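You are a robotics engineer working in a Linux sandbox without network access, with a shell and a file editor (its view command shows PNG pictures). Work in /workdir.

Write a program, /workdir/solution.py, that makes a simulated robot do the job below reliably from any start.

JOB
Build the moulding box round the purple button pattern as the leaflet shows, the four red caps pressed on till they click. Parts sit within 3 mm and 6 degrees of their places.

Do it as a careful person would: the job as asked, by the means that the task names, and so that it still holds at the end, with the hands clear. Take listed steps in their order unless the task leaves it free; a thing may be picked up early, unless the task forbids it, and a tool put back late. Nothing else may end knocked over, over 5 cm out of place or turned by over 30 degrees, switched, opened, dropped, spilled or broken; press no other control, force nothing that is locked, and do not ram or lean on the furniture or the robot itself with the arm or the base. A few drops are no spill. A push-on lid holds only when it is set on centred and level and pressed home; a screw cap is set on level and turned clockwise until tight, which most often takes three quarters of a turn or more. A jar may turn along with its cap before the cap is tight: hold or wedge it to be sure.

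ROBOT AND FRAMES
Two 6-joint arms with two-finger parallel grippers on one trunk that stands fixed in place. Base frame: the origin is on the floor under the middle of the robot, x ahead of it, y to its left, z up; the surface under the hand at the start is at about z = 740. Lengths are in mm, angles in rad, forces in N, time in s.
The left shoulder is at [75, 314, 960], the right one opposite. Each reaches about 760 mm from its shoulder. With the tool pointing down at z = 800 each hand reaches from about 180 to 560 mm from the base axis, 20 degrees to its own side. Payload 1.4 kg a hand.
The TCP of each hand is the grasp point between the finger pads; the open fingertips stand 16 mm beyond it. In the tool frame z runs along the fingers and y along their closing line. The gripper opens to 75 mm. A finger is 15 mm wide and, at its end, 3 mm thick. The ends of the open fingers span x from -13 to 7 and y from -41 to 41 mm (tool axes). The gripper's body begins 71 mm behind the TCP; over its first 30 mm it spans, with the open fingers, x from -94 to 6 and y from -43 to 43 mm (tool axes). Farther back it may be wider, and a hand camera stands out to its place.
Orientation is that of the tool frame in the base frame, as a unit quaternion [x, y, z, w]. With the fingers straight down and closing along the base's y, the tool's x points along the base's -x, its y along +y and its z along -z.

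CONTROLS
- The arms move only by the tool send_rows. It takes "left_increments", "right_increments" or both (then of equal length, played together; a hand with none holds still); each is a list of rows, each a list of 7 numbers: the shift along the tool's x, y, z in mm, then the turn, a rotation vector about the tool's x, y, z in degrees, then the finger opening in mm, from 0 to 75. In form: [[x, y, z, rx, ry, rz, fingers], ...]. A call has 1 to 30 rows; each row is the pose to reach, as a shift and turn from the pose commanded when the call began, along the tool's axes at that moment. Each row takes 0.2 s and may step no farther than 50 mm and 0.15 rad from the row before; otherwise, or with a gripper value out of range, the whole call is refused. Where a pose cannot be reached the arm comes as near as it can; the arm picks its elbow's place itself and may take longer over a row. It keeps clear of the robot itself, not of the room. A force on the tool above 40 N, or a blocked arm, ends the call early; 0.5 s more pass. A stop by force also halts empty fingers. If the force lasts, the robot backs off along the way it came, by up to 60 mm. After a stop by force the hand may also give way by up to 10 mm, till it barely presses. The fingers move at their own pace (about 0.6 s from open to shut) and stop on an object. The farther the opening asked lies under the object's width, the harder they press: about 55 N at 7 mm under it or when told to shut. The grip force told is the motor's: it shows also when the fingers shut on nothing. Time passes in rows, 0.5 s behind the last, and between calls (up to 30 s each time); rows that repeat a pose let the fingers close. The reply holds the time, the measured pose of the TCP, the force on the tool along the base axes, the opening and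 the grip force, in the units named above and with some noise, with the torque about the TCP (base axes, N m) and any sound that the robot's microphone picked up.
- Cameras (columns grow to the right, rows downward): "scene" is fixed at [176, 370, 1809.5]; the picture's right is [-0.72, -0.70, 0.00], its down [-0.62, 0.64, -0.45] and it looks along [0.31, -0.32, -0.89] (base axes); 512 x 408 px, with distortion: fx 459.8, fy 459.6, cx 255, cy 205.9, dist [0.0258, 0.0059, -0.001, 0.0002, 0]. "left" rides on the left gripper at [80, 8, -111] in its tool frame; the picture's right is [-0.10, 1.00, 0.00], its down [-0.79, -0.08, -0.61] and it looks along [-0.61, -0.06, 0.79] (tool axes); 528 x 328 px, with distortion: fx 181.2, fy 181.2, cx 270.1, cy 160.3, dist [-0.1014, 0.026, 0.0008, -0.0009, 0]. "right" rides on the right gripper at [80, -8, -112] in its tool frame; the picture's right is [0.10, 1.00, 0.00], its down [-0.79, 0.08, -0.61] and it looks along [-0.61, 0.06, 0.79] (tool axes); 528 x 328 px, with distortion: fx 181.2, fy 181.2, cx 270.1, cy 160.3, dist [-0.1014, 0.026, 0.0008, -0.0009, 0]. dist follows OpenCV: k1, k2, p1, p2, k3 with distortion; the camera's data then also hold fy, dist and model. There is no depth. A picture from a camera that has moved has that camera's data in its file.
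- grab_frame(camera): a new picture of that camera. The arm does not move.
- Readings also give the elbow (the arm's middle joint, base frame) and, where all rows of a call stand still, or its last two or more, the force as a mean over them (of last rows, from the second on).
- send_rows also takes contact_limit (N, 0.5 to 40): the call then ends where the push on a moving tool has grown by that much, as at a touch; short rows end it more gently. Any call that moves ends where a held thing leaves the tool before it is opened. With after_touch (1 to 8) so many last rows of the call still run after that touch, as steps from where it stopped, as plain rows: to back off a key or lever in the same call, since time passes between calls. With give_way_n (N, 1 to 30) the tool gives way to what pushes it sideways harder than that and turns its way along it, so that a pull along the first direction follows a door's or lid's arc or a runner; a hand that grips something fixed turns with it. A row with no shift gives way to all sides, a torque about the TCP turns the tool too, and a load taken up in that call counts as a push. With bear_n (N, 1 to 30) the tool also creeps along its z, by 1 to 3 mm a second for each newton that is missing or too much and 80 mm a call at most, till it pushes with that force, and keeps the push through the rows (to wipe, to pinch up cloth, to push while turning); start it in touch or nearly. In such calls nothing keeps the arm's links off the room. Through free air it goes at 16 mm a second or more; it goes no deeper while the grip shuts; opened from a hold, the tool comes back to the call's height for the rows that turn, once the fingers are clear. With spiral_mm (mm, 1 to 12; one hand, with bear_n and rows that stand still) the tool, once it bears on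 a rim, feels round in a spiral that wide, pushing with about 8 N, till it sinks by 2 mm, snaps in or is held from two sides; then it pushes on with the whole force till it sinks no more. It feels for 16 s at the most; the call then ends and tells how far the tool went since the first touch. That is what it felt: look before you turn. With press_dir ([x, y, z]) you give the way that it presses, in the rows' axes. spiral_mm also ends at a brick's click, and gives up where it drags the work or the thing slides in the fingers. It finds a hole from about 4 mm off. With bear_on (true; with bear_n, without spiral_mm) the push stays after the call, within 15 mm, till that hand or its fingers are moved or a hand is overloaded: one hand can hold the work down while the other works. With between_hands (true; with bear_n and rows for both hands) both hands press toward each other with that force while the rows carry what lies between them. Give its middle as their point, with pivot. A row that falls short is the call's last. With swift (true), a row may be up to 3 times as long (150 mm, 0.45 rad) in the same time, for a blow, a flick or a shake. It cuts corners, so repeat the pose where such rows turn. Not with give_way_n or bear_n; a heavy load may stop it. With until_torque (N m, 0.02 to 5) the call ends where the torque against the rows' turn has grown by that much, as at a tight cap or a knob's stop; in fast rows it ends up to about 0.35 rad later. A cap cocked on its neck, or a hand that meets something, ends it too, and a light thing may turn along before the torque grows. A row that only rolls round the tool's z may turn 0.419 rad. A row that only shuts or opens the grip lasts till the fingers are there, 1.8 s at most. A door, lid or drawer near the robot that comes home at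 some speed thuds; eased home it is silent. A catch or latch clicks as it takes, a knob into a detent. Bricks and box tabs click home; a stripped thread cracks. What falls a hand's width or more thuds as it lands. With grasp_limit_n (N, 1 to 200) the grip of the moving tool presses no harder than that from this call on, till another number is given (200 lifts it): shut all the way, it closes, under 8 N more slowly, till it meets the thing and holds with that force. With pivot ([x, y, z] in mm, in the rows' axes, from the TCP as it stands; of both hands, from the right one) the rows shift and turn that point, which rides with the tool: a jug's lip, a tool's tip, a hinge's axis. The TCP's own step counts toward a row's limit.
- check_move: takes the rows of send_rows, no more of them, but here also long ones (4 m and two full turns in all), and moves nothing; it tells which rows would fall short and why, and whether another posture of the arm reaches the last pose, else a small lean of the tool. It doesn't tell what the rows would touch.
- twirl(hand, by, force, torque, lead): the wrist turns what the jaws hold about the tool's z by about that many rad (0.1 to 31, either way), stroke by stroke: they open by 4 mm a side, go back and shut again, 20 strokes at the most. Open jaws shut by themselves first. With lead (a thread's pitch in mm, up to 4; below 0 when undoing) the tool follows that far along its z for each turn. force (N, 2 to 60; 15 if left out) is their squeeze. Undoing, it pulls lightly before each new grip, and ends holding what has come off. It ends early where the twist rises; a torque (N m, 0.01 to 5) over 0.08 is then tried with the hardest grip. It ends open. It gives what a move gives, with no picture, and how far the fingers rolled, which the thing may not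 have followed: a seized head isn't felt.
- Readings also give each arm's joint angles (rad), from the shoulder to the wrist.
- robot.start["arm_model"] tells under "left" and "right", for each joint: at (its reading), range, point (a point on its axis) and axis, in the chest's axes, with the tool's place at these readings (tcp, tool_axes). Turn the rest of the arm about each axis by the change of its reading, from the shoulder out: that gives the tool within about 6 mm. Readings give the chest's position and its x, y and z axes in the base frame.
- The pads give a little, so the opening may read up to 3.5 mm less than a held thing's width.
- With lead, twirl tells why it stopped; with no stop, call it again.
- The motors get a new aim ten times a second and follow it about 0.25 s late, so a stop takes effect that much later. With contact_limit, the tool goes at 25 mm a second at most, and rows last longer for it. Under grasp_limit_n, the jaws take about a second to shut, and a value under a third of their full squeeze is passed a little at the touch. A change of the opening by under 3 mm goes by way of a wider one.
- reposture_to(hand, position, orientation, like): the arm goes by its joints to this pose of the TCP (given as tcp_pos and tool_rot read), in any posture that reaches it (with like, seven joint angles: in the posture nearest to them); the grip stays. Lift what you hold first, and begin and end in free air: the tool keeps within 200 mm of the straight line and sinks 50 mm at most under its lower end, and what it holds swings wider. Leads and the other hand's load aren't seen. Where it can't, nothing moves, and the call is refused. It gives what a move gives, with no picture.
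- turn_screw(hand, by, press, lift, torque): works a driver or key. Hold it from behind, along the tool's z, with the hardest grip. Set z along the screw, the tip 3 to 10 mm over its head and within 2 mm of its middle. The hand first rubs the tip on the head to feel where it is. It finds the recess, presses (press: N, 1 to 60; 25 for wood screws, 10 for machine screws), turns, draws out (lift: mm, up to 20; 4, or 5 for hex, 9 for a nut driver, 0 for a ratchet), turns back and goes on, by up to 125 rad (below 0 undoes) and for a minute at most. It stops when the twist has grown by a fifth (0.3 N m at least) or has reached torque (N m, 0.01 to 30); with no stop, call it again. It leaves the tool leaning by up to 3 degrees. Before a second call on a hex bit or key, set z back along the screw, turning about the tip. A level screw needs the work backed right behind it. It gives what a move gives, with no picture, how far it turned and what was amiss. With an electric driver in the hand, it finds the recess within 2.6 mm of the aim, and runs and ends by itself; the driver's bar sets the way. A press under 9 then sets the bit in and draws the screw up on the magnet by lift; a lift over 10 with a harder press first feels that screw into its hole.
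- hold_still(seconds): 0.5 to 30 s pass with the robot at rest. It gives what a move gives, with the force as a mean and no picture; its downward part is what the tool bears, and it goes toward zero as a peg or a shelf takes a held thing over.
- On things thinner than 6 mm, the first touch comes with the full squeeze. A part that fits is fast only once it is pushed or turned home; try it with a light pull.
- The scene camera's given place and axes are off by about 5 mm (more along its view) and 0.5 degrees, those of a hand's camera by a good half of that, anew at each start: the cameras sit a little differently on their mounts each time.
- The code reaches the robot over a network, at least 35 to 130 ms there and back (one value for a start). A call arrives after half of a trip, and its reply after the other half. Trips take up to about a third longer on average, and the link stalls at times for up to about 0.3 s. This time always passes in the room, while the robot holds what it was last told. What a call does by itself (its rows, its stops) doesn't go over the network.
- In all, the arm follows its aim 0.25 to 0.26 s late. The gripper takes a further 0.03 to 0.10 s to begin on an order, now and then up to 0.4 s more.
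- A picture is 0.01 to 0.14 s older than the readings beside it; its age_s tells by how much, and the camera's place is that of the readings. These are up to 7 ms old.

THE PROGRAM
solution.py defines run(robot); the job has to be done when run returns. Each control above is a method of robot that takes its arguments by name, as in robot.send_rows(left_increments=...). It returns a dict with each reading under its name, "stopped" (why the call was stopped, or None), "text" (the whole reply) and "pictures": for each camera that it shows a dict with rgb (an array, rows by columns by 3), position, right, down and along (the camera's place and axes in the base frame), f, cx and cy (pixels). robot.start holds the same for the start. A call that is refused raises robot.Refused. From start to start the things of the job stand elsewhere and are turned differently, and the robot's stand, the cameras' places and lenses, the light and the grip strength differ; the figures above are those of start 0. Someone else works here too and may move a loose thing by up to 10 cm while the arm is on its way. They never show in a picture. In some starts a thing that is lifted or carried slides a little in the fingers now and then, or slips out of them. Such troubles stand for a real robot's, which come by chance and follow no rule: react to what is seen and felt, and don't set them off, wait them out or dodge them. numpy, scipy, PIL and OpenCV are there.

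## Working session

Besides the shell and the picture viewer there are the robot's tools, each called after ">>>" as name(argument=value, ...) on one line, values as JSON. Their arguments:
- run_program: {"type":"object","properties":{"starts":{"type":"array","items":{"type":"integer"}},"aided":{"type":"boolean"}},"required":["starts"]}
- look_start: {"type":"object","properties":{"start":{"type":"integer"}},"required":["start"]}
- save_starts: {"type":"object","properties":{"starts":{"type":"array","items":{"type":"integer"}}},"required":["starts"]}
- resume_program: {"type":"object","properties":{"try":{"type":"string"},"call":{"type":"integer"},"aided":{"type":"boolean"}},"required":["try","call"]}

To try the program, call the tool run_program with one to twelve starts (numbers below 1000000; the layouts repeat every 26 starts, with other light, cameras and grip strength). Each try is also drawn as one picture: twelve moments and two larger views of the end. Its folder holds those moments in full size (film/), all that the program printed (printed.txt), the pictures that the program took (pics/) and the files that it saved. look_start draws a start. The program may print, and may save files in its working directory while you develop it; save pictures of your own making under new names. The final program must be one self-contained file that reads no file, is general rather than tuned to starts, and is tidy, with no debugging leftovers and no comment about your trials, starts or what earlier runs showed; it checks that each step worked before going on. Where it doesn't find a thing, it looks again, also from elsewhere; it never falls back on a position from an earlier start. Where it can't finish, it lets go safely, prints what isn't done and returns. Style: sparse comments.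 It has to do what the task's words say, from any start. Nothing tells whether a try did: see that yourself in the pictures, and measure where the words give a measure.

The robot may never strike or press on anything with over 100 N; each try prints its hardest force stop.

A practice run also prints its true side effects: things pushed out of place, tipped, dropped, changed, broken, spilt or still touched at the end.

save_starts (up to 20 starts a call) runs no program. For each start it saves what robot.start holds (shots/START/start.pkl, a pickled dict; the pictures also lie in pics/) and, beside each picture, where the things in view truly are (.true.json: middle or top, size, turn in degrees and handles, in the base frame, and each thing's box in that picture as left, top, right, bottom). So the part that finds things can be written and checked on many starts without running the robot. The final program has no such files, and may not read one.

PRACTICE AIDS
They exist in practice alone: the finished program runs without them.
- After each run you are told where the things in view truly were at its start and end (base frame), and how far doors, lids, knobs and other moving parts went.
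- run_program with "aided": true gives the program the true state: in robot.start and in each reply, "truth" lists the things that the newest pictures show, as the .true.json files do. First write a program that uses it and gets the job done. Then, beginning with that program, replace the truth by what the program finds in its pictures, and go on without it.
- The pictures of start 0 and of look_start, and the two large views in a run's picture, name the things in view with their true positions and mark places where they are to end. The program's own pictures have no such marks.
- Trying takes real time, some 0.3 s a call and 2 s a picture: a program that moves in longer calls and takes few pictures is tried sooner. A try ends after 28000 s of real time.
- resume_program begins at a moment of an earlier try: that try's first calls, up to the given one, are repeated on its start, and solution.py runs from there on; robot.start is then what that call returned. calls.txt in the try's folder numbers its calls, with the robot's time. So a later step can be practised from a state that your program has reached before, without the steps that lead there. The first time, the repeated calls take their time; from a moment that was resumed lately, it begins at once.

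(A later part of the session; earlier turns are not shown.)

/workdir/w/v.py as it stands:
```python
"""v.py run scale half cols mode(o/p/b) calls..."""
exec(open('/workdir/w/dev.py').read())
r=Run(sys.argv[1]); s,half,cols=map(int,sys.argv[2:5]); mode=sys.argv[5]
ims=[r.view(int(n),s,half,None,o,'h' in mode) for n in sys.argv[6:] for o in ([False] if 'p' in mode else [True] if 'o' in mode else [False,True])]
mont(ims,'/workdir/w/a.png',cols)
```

```bash
cd /workdir; sed -n '/^\[98 /,/^\[140 /p' runs/019_start30/trace.txt | cut -c1-170 | head -70; python3 w/v.py 019_start30 2 0 2 o 103 109 116 128 178 415
```

```text
[98 215s] look right q 0.87 653 [-0.48  0.58 -0.58  0.03  0.09  0.11] sd [0.13 0.16 0.09 0.04 0.05 0.05]
[98 215s] CHECK cone 1.00 1.00 50 [0.3  0.36 1.14] [-0.09 -0.29  0.36  0.35  1.08  0.07]
[98 215s] ===== cone
[98 215s] NO ROUTE [127.03 293.53   7.86]
[103 242s] look left q 0.91 788 [ 0.93  0.04  0.64  0.05  0.06 -0.11] sd [0.18 0.15 0.18 0.04 0.05 0.03]
[103 242s] found cone [127.27 285.36  10.01] 0.00
[103 242s] FETCH cone left 13.55 [127.27 285.36  10.01] lean 36.00 opening 23 rise 27.35
[105 257s] look left q 0.89 388 [ 1.84  0.23 -0.24  0.03  0.01  0.09] sd [0.13 0.19 0.16 0.04 0.07 0.05]
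[105 257s] locate cone 0.00 [0. 0. 0. 0. 0. 0.] [127.27 285.36  10.01] 0.00
[105 257s] locate cone 0.00 [0. 0. 0. 0. 0. 0.] [127.27 285.36  10.01] 0.00
[105 257s] locate cone 0.00 [0. 0. 0. 0. 0. 0.] [127.27 285.36  10.01] 0.00
[109 266s] found cone [127.77 295.19   7.92] 90.00
[109 266s] NO ROUTE [127.77 295.19   7.92]
[112 280s] look left q 0.89 705 [-0.33 -0.52 -0.03 -0.04  0.02 -0.08] sd [0.16 0.21 0.22 0.03 0.05 0.02]
[112 280s] found cone [129.11 285.4    7.86] 90.06
[112 280s] NO ROUTE [129.11 285.4    7.86]
[114 293s] look left q 0.95 937 [ 0.08  0.89 -0.05  0.04 -0.11 -0.05] sd [0.18 0.15 0.18 0.03 0.05 0.02]
[114 293s] found cone [126.74 285.4   10.01] 0.00
[114 293s] FETCH notched wall left 2.78 [ 90. 245.  23.] lean 30.00 opening 64.50 rise 20
[116 308s] look left q 0.92 685 [ 0.49 -0.1  -0.24  0.   -0.06  0.  ] sd [0.14 0.22 0.21 0.05 0.06 0.03]
[116 308s] locate notched wall 0.99 [-0.08 -0.03  0.04 -0.01  0.33  0.03] [ 90.05 244.98  23.04] 0.33
[116 308s] settle [ 1.02 -4.11 -1.99 -0.01  0.09 -0.33]
[117 310s] kick [  0.     0.     0.    -4.26 -20.63   2.79] [ -2.84  -3.48   0.7  -15.44 -26.16   2.73]
[117 310s] settle [-2.19  0.02 -3.09  1.19  0.86  0.16]
[118 311s] settle [-0.28 -2.71 -1.94  0.18  0.12 -0.39]
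[119 312s] kick [  0.     0.     7.67  -8.26 -15.03  -1.21] [ -2.79  -2.56   8.91  -7.18 -19.6   -2.31]
[119 312s] settle [ 0.66 -0.15  0.43  0.88 -0.03  0.12]
[120 312s] look left q 0.93 662 [-0.05  0.17  0.11  0.11 -0.02 -0.05] sd [0.11 0.17 0.16 0.04 0.05 0.03]
[120 312s] locate notched wall 0.98 [ 0.04 -0.18  0.06  0.09 -0.01 -0.01] [ 90.09 244.76  23.11] 0.32
[123 316s] shut 0.53 45.50 46.50
[124 316s] look left q 0.94 664 [-0.21 -0.07 -0.28 -0.03  0.04 -0.05] sd [0.13 0.22 0.21 0.05 0.07 0.04]
[124 316s] gauge 0.98 0.85 214 [ 0.3   0.04  0.01  1.06  0.01 -0.04]
[126 319s] look left q 0.91 761 [ 0.32 -0.18 -0.03  0.02 -0.11 -0.01] sd [0.13 0.2  0.17 0.04 0.05 0.03]
[126 319s] gauge 0.98 0.91 316 [ 0.21  0.08  0.04  0.99 -0.16 -0.06]
[126 319s] DELIVER False [ 30. 245.   0.] tilt 0.00 lean 29.83 depth 11.80
[128 324s] look left q 0.91 623 [-0.19 -0.26  0.05  0.06 -0.04  0.01] sd [0.15 0.2  0.2  0.04 0.06 0.03]
[128 324s] gauge 0.98 0.89 182 [ 0.31  0.12 -0.01  0.98 -0.04 -0.06]
[130 326s] look left q 0.82 317 [-0.13  0.01 -0.09  0.02  0.01 -0.02] sd [0.19 0.21 0.21 0.04 0.06 0.03]
[130 326s] gauge 0.97 0.91 171 [ 0.22  0.12  0.08  1.07 -0.05 -0.06]
[130 326s] ALIGN [-0.99 -1.04 -3.37 -0.06 -0.27 -0.01]
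[130 326s] settle [-0.99 -1.04 -3.37 -0.06 -0.27 -0.01]
[131 328s] kick [ 0.    0.   12.14 -8.96 -4.3   2.26] [ -0.89  -2.78  16.1  -22.38  -1.4    1.91]
[131 328s] settle [-2.42 -0.73 -0.24  0.06  0.43 -0.07]
[132 329s] kick [ 0.    0.    0.    9.05 -3.8   0.82] [-1.27 -0.67  0.51  0.34 -5.66  0.29]
[132 329s] settle [-2.08  0.15 -0.2   0.26  0.39  0.03]
[133 330s] kick [0.   0.   0.   8.4  0.2  0.48] [ 0.24  0.01 -0.01 -0.01 -0.09 -0.6 ]
[133 330s] settle [-2.07  0.15 -0.2   0.25  0.39  0.05]
[134 331s] kick [0.   0.   0.   8.41 0.29 0.84] [0. 0. 0. 0. 0. 0.]
[134 331s] settle [-2.07  0.15 -0.2   0.25  0.39  0.05]
[135 332s] kick [0.   0.   0.   8.41 0.29 0.84] [ 0.44 -0.16 -0.03  0.07  0.38  0.05]
[135 332s] settle [-2.07  0.12 -0.2   0.25  0.39  0.05]
[136 333s] kick [0.   0.   0.   8.41 0.15 0.81] [0. 0. 0. 0. 0. 0.]
[136 333s] settle [-2.07  0.12 -0.2   0.25  0.39  0.05]
[137 334s] kick [0.   0.   0.   8.41 0.15 0.81] [0. 0. 0. 0. 0. 0.]
[137 334s] settle [-2.07  0.12 -0.2   0.25  0.39  0.05]
[138 335s] kick [0.   0.   0.   8.41 0.15 0.81] [-0.23 -0.35 -0.52  1.51  0.09  0.61]
[139 335s] look left q 0.82 313 [ 0.06  0.2  -0.12  0.05  0.02  0.03] sd [0.21 0.22 0.22 0.04 0.06 0.03]
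[139 335s] gauge 0.98 0.87 135 [ 0.31  0.13  0.04  1.04 -0.1  -0.12]
[139 335s] ALIGN [-2.21  0.6  -0.3   0.32  0.45  0.15]
[139 335s] settle [-2.21  0.6  -0.3   0.32  0.45  0.15]
[140 336s] kick [0.   0.   0.   9.47 2.48 1.48] [-1.03 -0.61  0.34  0.47  1.48  0.73]
```

View /workdir/w/a.png

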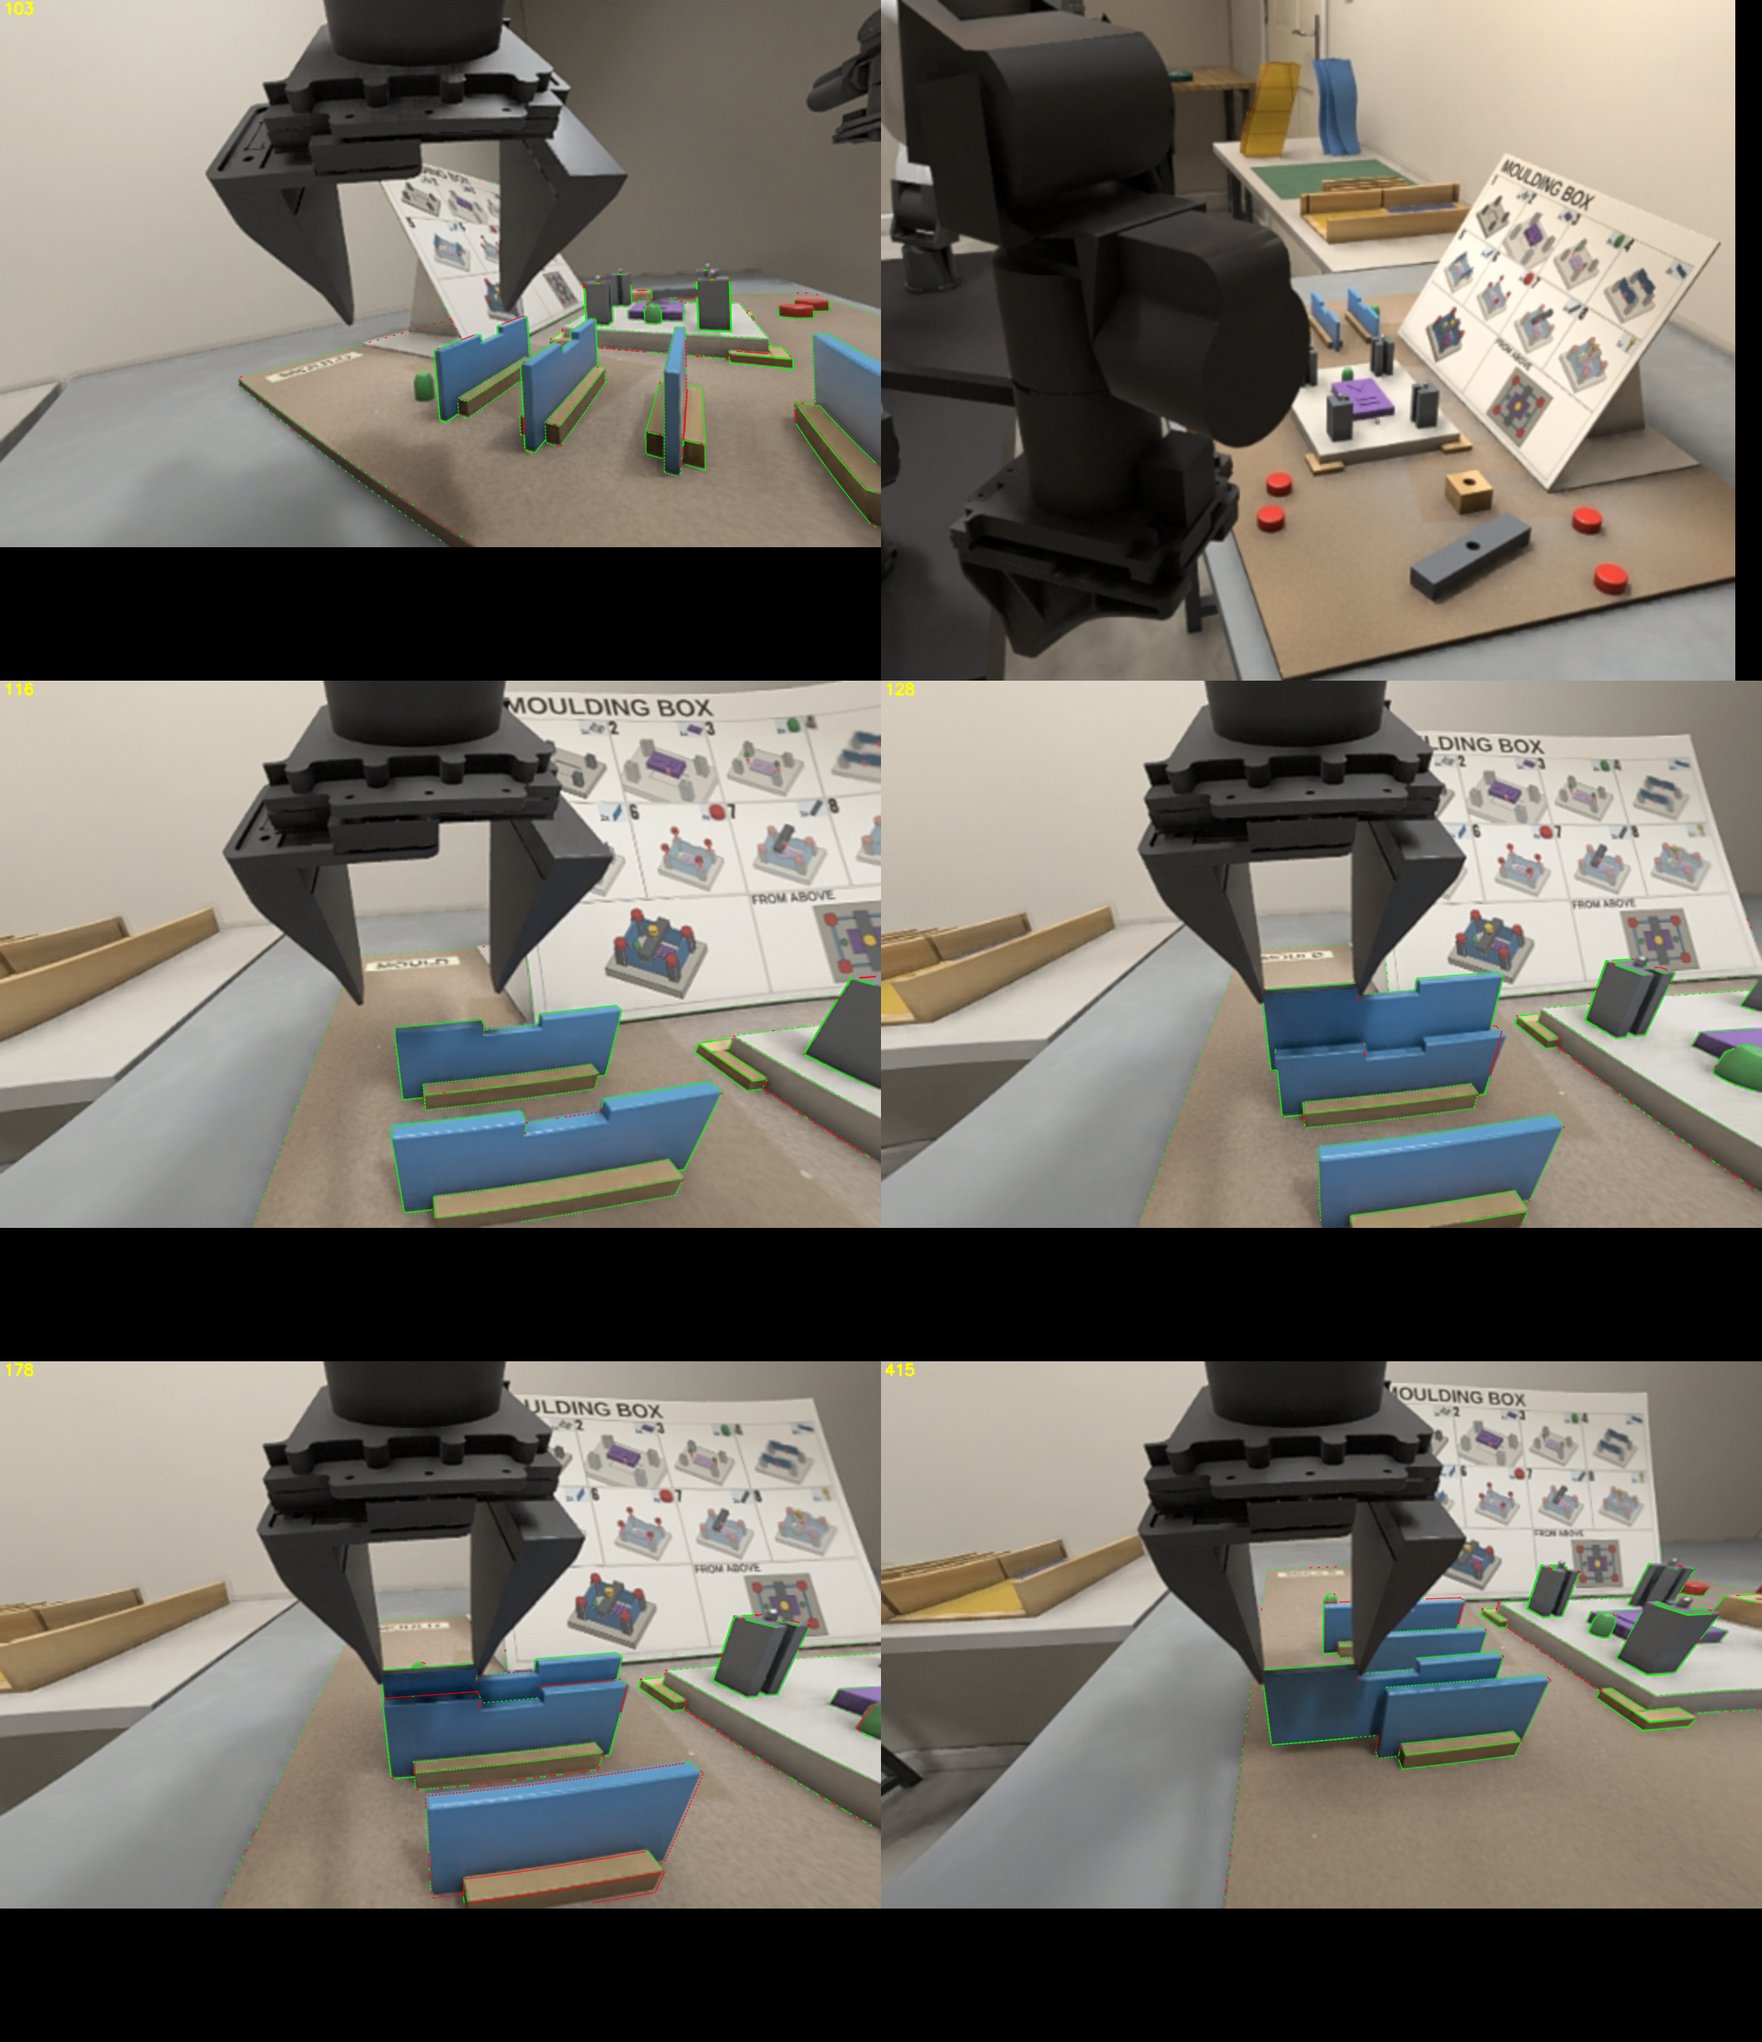

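```bash
cd /workdir; for s in 45 49 48; do echo "#### $s"; grep -E "=====|FETCH|DELIVER|TEXT|DROPPED|gone|found|shut|Error|Trouble|UNSEATED|NO ROUTE|CHECK" runs/019_start$s/trace.txt | awk -F'[][ ]' '$2>=60' | cut -c1-125 | head -42; done
```

```text
#### 45
[80 168s] CHECK pattern 0.98 0.97 100 [ 0.39 -0.01  0.32] [ 0.38 -0.09 -0.01  0.17 -0.26 -0.08]
[80 168s] ===== cone
[80 168s] FETCH cone left 3.48 [-147.77  221.47   10.01] lean 24.00 opening 34 rise 29.10
[88 199s] shut 0.58 14.60 16
[91 202s] DELIVER True [-0. 54. 20.] tilt 0.00 lean 23.81 depth 6.80
[106 225s] CHECK cone 1.00 1.00 24 [ 0.77 -0.89  0.04] [ 0.22 -0.74 -0.89  0.02 -0.03  0.  ]
[106 225s] ===== cone
[106 225s] FETCH short wall left 0.00 [-90.  245.   23.7] lean 0.00 opening 24 rise 31.80
[115 260s] shut 1.02 4.90 6
[118 264s] DELIVER False [-30. 245.   0.] tilt 0.00 lean 0.27 depth 11.80
[431 709s] DELIVER False [-30. 185.   0.] tilt 0.00 lean 0.60 depth 11.80
[892 1297s] DELIVER False [-30. 290.   0.] tilt 0.00 lean 0.29 depth 11.80
[1353 1959s] DELIVER False [-30. 245.   0.] tilt 0.00 lean 0.43 depth 11.80
[1356 1965s] TEXT stopped in row 1 (left hand): the force on the tool passed its limit at 40 N (the readings are from after t
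[1550 2274s] TEXT stopped in row 5 (left hand): the force on the tool passed its limit at 40 N (the readings are from after t
[1687 2483s] DELIVER False [-90. 245.   0.] tilt 0.00 lean 3.71 depth 11.80
[1893 2785s] DELIVER False [-90. 245.   0.] tilt 0.00 lean 3.89 depth 11.80
[2308 3356s] DELIVER False [-90. 290.   0.] tilt 0.00 lean 4.30 depth 11.80
[2586 3783s] TEXT stopped in row 6 (left hand): the held thing left the tool; the commanded pose is now the measured one
[2587 3784s] DROPPED short wall [-99.6  285.5   29.26]
[2591 3794s] found short wall [-95.02 343.99   2.18] 90.00
[2591 3794s] FETCH cone left 4.30 [-55.97 223.52  10.01] lean 36.00 opening 34 rise 25.35
[2593 3805s] found cone [-56.67 223.52   7.92] 90.00
[2593 3805s] FETCH cone left 18.19 [-56.67 223.52   7.92] lean 48.00 opening 26 rise 26.87
[2595 3818s] NO ROUTE [-47.77 218.43   9.3 ]
[2597 3833s] found cone [-53.35 220.6   10.01] 0.00
[2597 3833s] FETCH cone left 5.11 [-53.35 220.6   10.01] lean 36.00 opening 34 rise 25.35
[2609 3858s] shut inf 33.80 16
[2612 3862s] FETCH cone left 15.11 [-50.06 221.59   9.99] lean 48.00 opening 34 rise 25.36
[2617 3891s] found cone [-51.33 220.73  10.01] 0.00
[2617 3891s] FETCH short wall left 0.05 [-30.  245.   23.7] lean 0.00 opening 24 rise 31.80
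[2620 3912s] FETCH short wall left 0.01 [-32.94 255.51  23.69] lean 2.06 opening 24 rise 32.42
[2622 3930s] FETCH short wall left 0.06 [-31.43 264.4   23.65] lean 5.95 opening 24 rise 33.50
[2648 3980s] shut inf 24.00 6
[2651 3984s] FETCH short wall left 0.25 [-30.35 265.    23.6 ] lean 14.75 opening 24 rise 35.30
[2653 3999s] FETCH cone left 8.60 [-51.33 220.73  10.01] lean 24.00 opening 23 rise 24.97
[2656 4014s] found cone [-55.61 221.17   7.87] 90.00
[2656 4014s] FETCH cone left 21.16 [-55.61 221.17   7.87] lean 36.11 opening 23 rise 27.56
[2685 4064s] shut 2.12 15.00 16
[2688 4067s] DELIVER False [-46.41 217.22  10.97] tilt 97.25 lean 40.01 depth 0
[2740 4136s] FETCH cone left 19.18 [-55.64 210.73   8.26] lean 44.23 opening 23 rise 29.09
[2742 4151s] NO ROUTE [-49.34 207.6    8.55]
#### 49
[70 155s] CHECK pattern 1.00 1.00 94 [ 0.27 -0.25  0.13] [-0.27  0.   -0.25  0.06 -0.08 -0.09]
[70 155s] ===== cone
[70 155s] FETCH cone right 5.77 [  11.76 -132.15   10.01] lean 48.00 opening 34 rise 25.35
[80 182s] shut 0.86 14.50 16
[83 185s] DELIVER True [-0. 54. 20.] tilt 0.00 lean 55.18 depth 6.80
[135 250s] CHECK cone 0.98 0.95 45 [0.68 0.19 0.72] [ 0.05 -0.68  0.19  0.48  0.53 -0.09]
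[135 250s] ===== cone
[135 250s] FETCH short wall left 0.00 [-90.  245.   23.7] lean 0.00 opening 24 rise 31.80
[147 292s] shut 1.09 5.20 6
[150 295s] DELIVER False [-30. 245.   0.] tilt 0.00 lean 1.25 depth 11.80
[611 926s] DELIVER False [-30. 305.   0.] tilt 0.00 lean 1.53 depth 11.80
[1072 1511s] DELIVER False [-30. 200.   0.] tilt 0.00 lean 2.30 depth 11.80
[1533 2204s] DELIVER False [-30. 260.   0.] tilt 0.00 lean 4.43 depth 11.80
[1740 2509s] TEXT stopped in row 4 (left hand): the force on the tool passed its limit at 40 N (the readings are from after t
[1995 2957s] DELIVER False [-90. 245.   0.] tilt 0.00 lean 4.32 depth 11.80
[2104 3109s] FETCH short wall left 0.09 [-90.22 245.14  23.71] lean 6.00 opening 24 rise 32.49
[2107 3137s] gone cone [-59.33 239.22  10.01] 0.29 0.68
[2107 3137s] gone short wall [-30.  245.   23.7] 0.28 0.62
[2107 3137s] found cone [-49.28 236.08  10.01] 0.00
[2113 3146s] shut inf 24.20 6
[2117 3151s] FETCH short wall left 1.02 [-86.39 244.29  23.65] lean 2.69 opening 24 rise 32.39
[2120 3180s] found short wall [-32.3  181.79  23.08] 12.67
[2132 3196s] shut inf 23.80 6
[2135 3200s] FETCH short wall left 1.03 [-89.82 244.16  23.73] lean 6.08 opening 24 rise 32.67
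[2147 3241s] shut 1.11 5.10 6
[2150 3244s] DELIVER False [-90. 185.   0.] tilt 0.00 lean 6.57 depth 11.80
[2227 3341s] FETCH short wall left 0.75 [-89.82 188.64  23.71] lean 0.56 opening 24 rise 31.93
[2237 3377s] shut 1.08 5.10 6
[2240 3380s] DELIVER False [-90. 290.   0.] tilt 0.00 lean 0.88 depth 11.80
[2272 3423s] FETCH short wall left 1.27 [-32.3  181.79  23.08] lean 12.67 opening 24 rise 35.14
[2276 3448s] found short wall [-21.71 192.45  31.13] 11.12
[2276 3448s] FETCH cone left 8.95 [-49.28 236.08  10.01] lean 36.00 opening 23 rise 25.35
[2284 3471s] shut inf 22.70 16
[2287 3476s] FETCH cone left 13.42 [-52.01 236.61  10.01] lean 36.00 opening 23 rise 25.35
[2292 3496s] found cone [-47.65 241.88  14.25] 178.69
[2292 3496s] NO ROUTE [-47.65 241.88  14.25]
[2295 3512s] found cone [-49.16 238.57  10.01] 0.00
[2295 3512s] FETCH cone left 16.26 [-49.16 238.57  10.01] lean 24.00 opening 23 rise 24.97
[2310 3547s] shut 1.16 14.20 16
[2313 3549s] DELIVER False [-170.   80.    0.] tilt 0.00 lean 22.51 depth 0
[2324 3564s] FETCH cone right 4.31 [-169.88   82.01   10.  ] lean 24.01 opening 34 rise 26.98
[2339 3601s] shut 0.44 14.70 16
#### 48
[60 119s] CHECK pattern 0.98 1.00 100 [ 0.47 -0.68  0.23] [ 0.39  0.27 -0.68  0.08 -0.21 -0.02]
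[60 119s] ===== cone
[60 119s] FETCH cone left 8.91 [ 56.6  245.07  10.01] lean 24.00 opening 34 rise 24.97
[66 144s] shut inf 34.10 16
[69 148s] FETCH notched wall left 1.49 [ 30. 245.  23.] lean 18.00 opening 64.50 rise 20
[78 180s] shut 0.43 45.60 46.50
[81 183s] DELIVER False [-90. 200.   0.] tilt 0.00 lean 17.85 depth 11.80
[332 471s] DELIVER False [-30. 200.   0.] tilt 0.00 lean 14.57 depth 11.80
[742 962s] DELIVER False [-30. 200.   0.] tilt 0.00 lean 18.33 depth 11.80
[1203 1531s] DELIVER False [-30. 200.   0.] tilt 0.00 lean 21.94 depth 11.80
[1355 1740s] DELIVER False [ 30. 245.   0.] tilt 0.00 lean 17.15 depth 11.80
[1455 1882s] TEXT stopped in row 3 (left hand): the force on the tool passed its limit at 40 N (the readings are from after t
[1466 1895s] FETCH notched wall left 1.51 [ 30.11 249.34  23.09] lean 23.80 opening 64.50 rise 20
[1492 1956s] shut 1.09 45.70 46.50
[1495 1959s] DELIVER False [-30. 200.   0.] tilt 0.00 lean 22.78 depth 11.80
[1750 2299s] DELIVER False [-30. 200.   0.] tilt 0.00 lean 18.03 depth 11.80
[1862 2447s] TEXT stopped in row 3 (left hand): the force on the tool passed its limit at 40 N (the readings are from after t
[1914 2519s] TEXT stopped in row 3 (left hand): the force on the tool passed its limit at 40 N (the readings are from after t
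[1919 2525s] DELIVER False [-30. 185.   0.] tilt 0.00 lean 8.37 depth 11.80
[1981 2608s] DELIVER False [-90. 200.   0.] tilt 0.00 lean 4.68 depth 11.80
[2391 3072s] DELIVER False [-90. 200.   0.] tilt 0.00 lean 8.74 depth 11.80
[2423 3118s] TEXT stopped in row 3 (left hand): the force on the tool passed its limit at 40 N (the readings are from after t
[2489 3203s] TEXT stopped in row 3 (left hand): the force on the tool passed its limit at 40 N (the readings are from after t
[2494 3211s] DELIVER False [-90. 200.   0.] tilt 0.00 lean 2.34 depth 11.80
[2751 3521s] DELIVER False [-90. 200.   0.] tilt 0.00 lean 5.53 depth 11.80
[2957 3768s] DELIVER False [-90. 200.   0.] tilt 0.00 lean 9.92 depth 11.80
[3009 3820s] FETCH cone left 3.68 [ 55.21 245.32  10.01] lean 30.00 opening 30 rise 27.21
[3011 3836s] FETCH cone left 3.67 [ 63.84 245.11  10.01] lean 30.02 opening 23 rise 27.21
[3013 3853s] FETCH notched wall left 2.90 [ 90. 245.  23.] lean 36.00 opening 64.50 rise 20
[3039 3907s] shut 4.04 65.10 46.50
[3042 3911s] FETCH cone left 8.20 [ 70.66 240.7   10.01] lean 30.01 opening 30 rise 25.21
[3051 3932s] shut 0.46 14.60 16
[3054 3934s] DELIVER True [-0.   54.   20.69] tilt 5.00 lean 39.49 depth 6.80
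[3108 4012s] DELIVER True [ 0. 54. 20.] tilt 0.00 lean 27.31 depth 6.80
[3211 4143s] CHECK cone 1.00 1.00 60 [0.38 0.66 1.17] [-0.24 -0.29  0.66 -0.46 -1.08  0.34]
[3211 4143s] ===== cone
[3211 4143s] FETCH cone right 17.93 [-140.28 -417.69   -0.63] lean 36.02 opening 23 rise 27.42
[3222 4176s] shut inf 23.10 16
[3225 4180s] FETCH cone right 16.46 [-140.81 -417.72   -0.54] lean 30.81 opening 23 rise 27.59
[3251 4227s] shut 2.80 22.90 16
<run_path>.Trouble: there is no room to set the pin down
```

```bash
cd /workdir; grep -E "DROPPED|left the tool|gone |thud" runs/01[5-9]_*/trace.txt | cut -c1-170 | head -40; for s in 26 32 44; do echo "#### $s"; grep -E "=====|FETCH|DELIVER|TEXT|DROPPED|gone|found|shut inf|Error|Trouble|UNSEATED|NO ROUTE|SLID" runs/019_start$s/trace.txt | awk -F'[][ ]' '$2>=25' | grep -v "snap" | cut -c1-118 | awk -v s=$s -F'[][ ]' '(s==26 && $2>25 && $2<720)||(s==32 && ($2>=241&&$2<500 || $2>=630 && $2<760))||(s==44 && ($2>25&&$2<390 || $2>=838 && $2<950))'; done
```

```text
runs/015_start3/trace.txt:[101 217s] gone cap [-127.43 -136.15    7.01] 0.00 1.00
runs/017_start14/trace.txt:[274 364s] TEXT heard: thud
runs/017_start21/trace.txt:[264 325s] TEXT heard: thud
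runs/017_start5/trace.txt:[416 629s] gone cap [ -65.02 -172.51    6.98] 0.24 0.75
runs/017_start9/trace.txt:[26 90s] gone pattern [-152.4  -274.21    8.01] 0.00 1.00
runs/019_start33/trace.txt:[543 772s] gone cap [-129.27 -244.02    7.01] 0.25 0.54
runs/019_start33/trace.txt:[543 772s] gone cap [ -52.14 -378.93    3.06] 0.07 0.78
runs/019_start41/trace.txt:[99 232s] gone cone [-151.93    9.37   10.01] 0.00 1.00
runs/019_start45/trace.txt:[2586 3783s] TEXT stopped in row 6 (left hand): the held thing left the tool; the commanded pose is now the measured one
runs/019_start45/trace.txt:[2587 3784s] DROPPED short wall [-99.6  285.5   29.26]
runs/019_start49/trace.txt:[2107 3137s] gone cone [-59.33 239.22  10.01] 0.29 0.68
runs/019_start49/trace.txt:[2107 3137s] gone short wall [-30.  245.   23.7] 0.28 0.62
#### 26
[28 79s] FETCH pattern left 7.76 [-145.57  252.1     7.81] lean 6.54 opening 72 rise 22.63
[39 99s] DELIVER True [ 0.   0.  15.3] tilt 0.00 lean 7.45 depth 4.70
[44 112s] SLID [ 0.01 -4.62  2.73  5.16  0.82 -0.38]
[56 127s] DELIVER False [-145.73  251.79   -0.32] tilt 0.28 lean 10.76 depth 0
[65 145s] FETCH pattern left 10.52 [-142.78  252.54    7.9 ] lean 29.94 opening 72 rise 24.36
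[78 168s] DELIVER False [ -65. -175.    0.] tilt 0.00 lean 29.70 depth 0
[91 188s] FETCH pattern right 2.70 [ -62.15 -173.29    7.9 ] lean 36.09 opening 72 rise 22.54
[105 219s] DELIVER True [-0.   0.  15.3] tilt 0.00 lean 35.74 depth 4.70
[136 259s] ===== cone
[136 259s] FETCH cone left 0.64 [-193.2   104.73   10.01] lean 6.00 opening 34 rise 27.79
[150 299s] DELIVER True [ 0. 54. 20.] tilt 0.00 lean 5.82 depth 6.80
[174 335s] ===== cone
[174 335s] FETCH cone left 8.88 [  2.26 245.02  10.01] lean 24.00 opening 30 rise 26.97
[180 357s] found cone [  2.9  244.06  10.01] 0.00
[180 357s] FETCH cone left 7.88 [  2.9  244.06  10.01] lean 24.00 opening 23 rise 24.97
[186 377s] found cone [  2.75 244.06  10.01] 0.00
[186 377s] FETCH short wall left 0.00 [-30.  245.   23.7] lean 0.00 opening 24 rise 31.80
[198 408s] DELIVER False [-90. 245.   0.] tilt 0.00 lean 0.40 depth 11.80
[659 1032s] DELIVER False [-30. 305.   0.] tilt 0.00 lean 0.37 depth 11.80
[680 1055s] FETCH cone left 5.10 [  2.75 244.06  10.01] lean 30.00 opening 23 rise 25.21
[687 1074s] shut inf 23.30 16
[690 1078s] FETCH cone left 7.48 [  2.13 244.64   9.99] lean 29.98 opening 23 rise 29.21
[702 1102s] DELIVER True [ -0. -54.  20.] tilt 0.00 lean 29.89 depth 6.80
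[714 1119s] ===== notched wall
[714 1119s] FETCH notched wall left 4.19 [ 30. 245.  23.] lean 30.00 opening 64.50 rise 20
#### 32
[241 412s] ===== short wall
[241 412s] FETCH short wall left 4.31 [-90.  245.   23.7] lean 42.00 opening 24 rise 27.00
[252 436s] DELIVER True [  0. -68.  36.] tilt 0.00 lean 41.88 depth 32.00
[257 450s] SLID [-0.78 -0.23  0.55 -0.77  0.25 -1.29]
[411 625s] DELIVER False [-90. 245.   0.] tilt 0.00 lean 41.99 depth 11.80
[457 681s] FETCH short wall left 6.41 [-90.19 245.36  23.65] lean 54.05 opening 24 rise 34.78
[472 712s] DELIVER True [  0. -68.  36.] tilt 0.00 lean 51.99 depth 32.00
[495 744s] ===== short wall
[495 744s] FETCH short wall left 2.83 [-30.  245.   23.7] lean 30.30 opening 24 rise 27.96
[630 956s] ===== cap
[630 956s] FETCH cap left 1.51 [-208.4   -25.83    3.04] lean 8.92 opening 46 rise 30.12
[663 1015s] FETCH cap left 1.66 [-208.39  -26.27    2.03] lean 12.60 opening 46 rise 32.50
[693 1056s] DELIVER True [-52.  68.  68.] tilt 0.00 lean 23.53 depth 6.80
[756 1131s] ===== cap
[756 1131s] FETCH cap right 2.58 [-179.51 -354.83    7.01] lean 36.00 opening 46 rise 23.85
#### 44
[26 63s] FETCH pattern right 16.79 [-161.51  225.43    8.01] lean 36.00 opening 72 rise 24.45
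[42 115s] DELIVER False [ -50. -220.    0.] tilt 0.00 lean 35.82 depth 0
[54 136s] FETCH pattern right 10.90 [ -49.93 -219.92    7.94] lean 5.99 opening 61 rise 21.06
[57 149s] FETCH pattern right 11.16 [ -50.01 -216.35    6.56] lean 11.92 opening 72 rise 24.49
[60 160s] FETCH pattern right 11.31 [ -49.85 -217.98    7.91] lean 5.98 opening 64 rise 20.97
[75 188s] SLID [-0.09 -4.26 -1.94  2.85  0.23  0.07]
[75 188s] DELIVER True [ 0.   0.  20.9] tilt 12.00 lean 15.64 depth 4.57
[158 290s] SLID [-1.28 -0.55  3.65  4.71  0.34  1.75]
[302 454s] SLID [ 1.77  5.16 -5.73 -8.86  0.54 -3.79]
[311 465s] SLID [ 0.58 -5.33 -1.76  6.52 -0.18  2.38]
[324 483s] DELIVER False [ -50. -220.   -0.] tilt 0.00 lean 8.58 depth 0
[328 498s] SLID [-1.45  4.86 -4.17 -2.57 -0.32  0.34]
[328 498s] DELIVER False [ -50. -220.   -0.] tilt 0.00 lean 5.43 depth 0
[342 513s] FETCH pattern right 12.51 [ -50.46 -221.97    6.53] lean 29.83 opening 61 rise 29.95
[346 532s] FETCH pattern right 9.79 [ -49.32 -224.55    7.97] lean 24.01 opening 72 rise 22.18
[357 551s] DELIVER True [ 0.   0.  20.9] tilt 12.00 lean 26.66 depth 4.57
[388 594s] ===== cone
[389 594s] FETCH cone right 5.85 [-110.51    7.12   10.01] lean 48.00 opening 34 rise 25.35
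[838 1361s] ===== bridge
[838 1361s] NO ROUTE [  87.1  -393.68    6.05]
[841 1374s] found bridge [  47.11 -382.56   11.88] 89.04
[841 1374s] NO ROUTE [  47.11 -382.56   11.88]
[843 1378s] found bridge [  22.55 -388.74    8.  ] 6.45
[843 1378s] FETCH bridge right 2.32 [  22.55 -388.74    8.  ] lean 39.01 opening 48 rise 32.16
[845 1384s] found bridge [  12.33 -420.71   11.02] 92.38
[845 1384s] NO ROUTE [  12.33 -420.71   11.02]
[847 1390s] found bridge [  83.63 -394.54    6.01] 175.00
[847 1390s] NO ROUTE [  83.63 -394.54    6.01]
[849 1395s] found bridge [  40.03 -387.04    4.48] 3.00
[849 1395s] FETCH bridge right 5.38 [  40.03 -387.04    4.48] lean 29.96 opening 75 rise 27.71
[851 1402s] found bridge [  28.16 -397.98    8.11] 3.90
[851 1402s] FETCH bridge right 2.15 [  28.16 -397.98    8.11] lean 45.86 opening 48 rise 33.77
[853 1412s] found bridge [  16.32 -441.17    6.51] 90.00
[853 1412s] NO ROUTE [  16.32 -441.17    6.51]
[855 1421s] found bridge [  78.99 -397.82    8.21] 4.05
[855 1421s] FETCH bridge right 9.43 [  78.99 -397.82    8.21] lean 44.25 opening 75 rise 33.66
[857 1429s] FETCH bridge right 7.92 [  90.49 -392.14    7.51] lean 46.76 opening 48 rise 40.34
[870 1450s] FETCH bridge right 8.92 [  89.95 -392.56    7.44] lean 43.85 opening 75 rise 28.85
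[882 1470s] DELIVER True [ 0.   0.  56.1] tilt 0.00 lean 49.47 depth 6.80
[913 1518s] SLID [ 6.68 -0.02  1.63 -0.08 -0.73  0.07]
[947 1556s] ===== pin
[947 1556s] FETCH pin right 1.56 [-123.13 -240.23   52.01] lean 36.00 opening 44 rise 27.95
```

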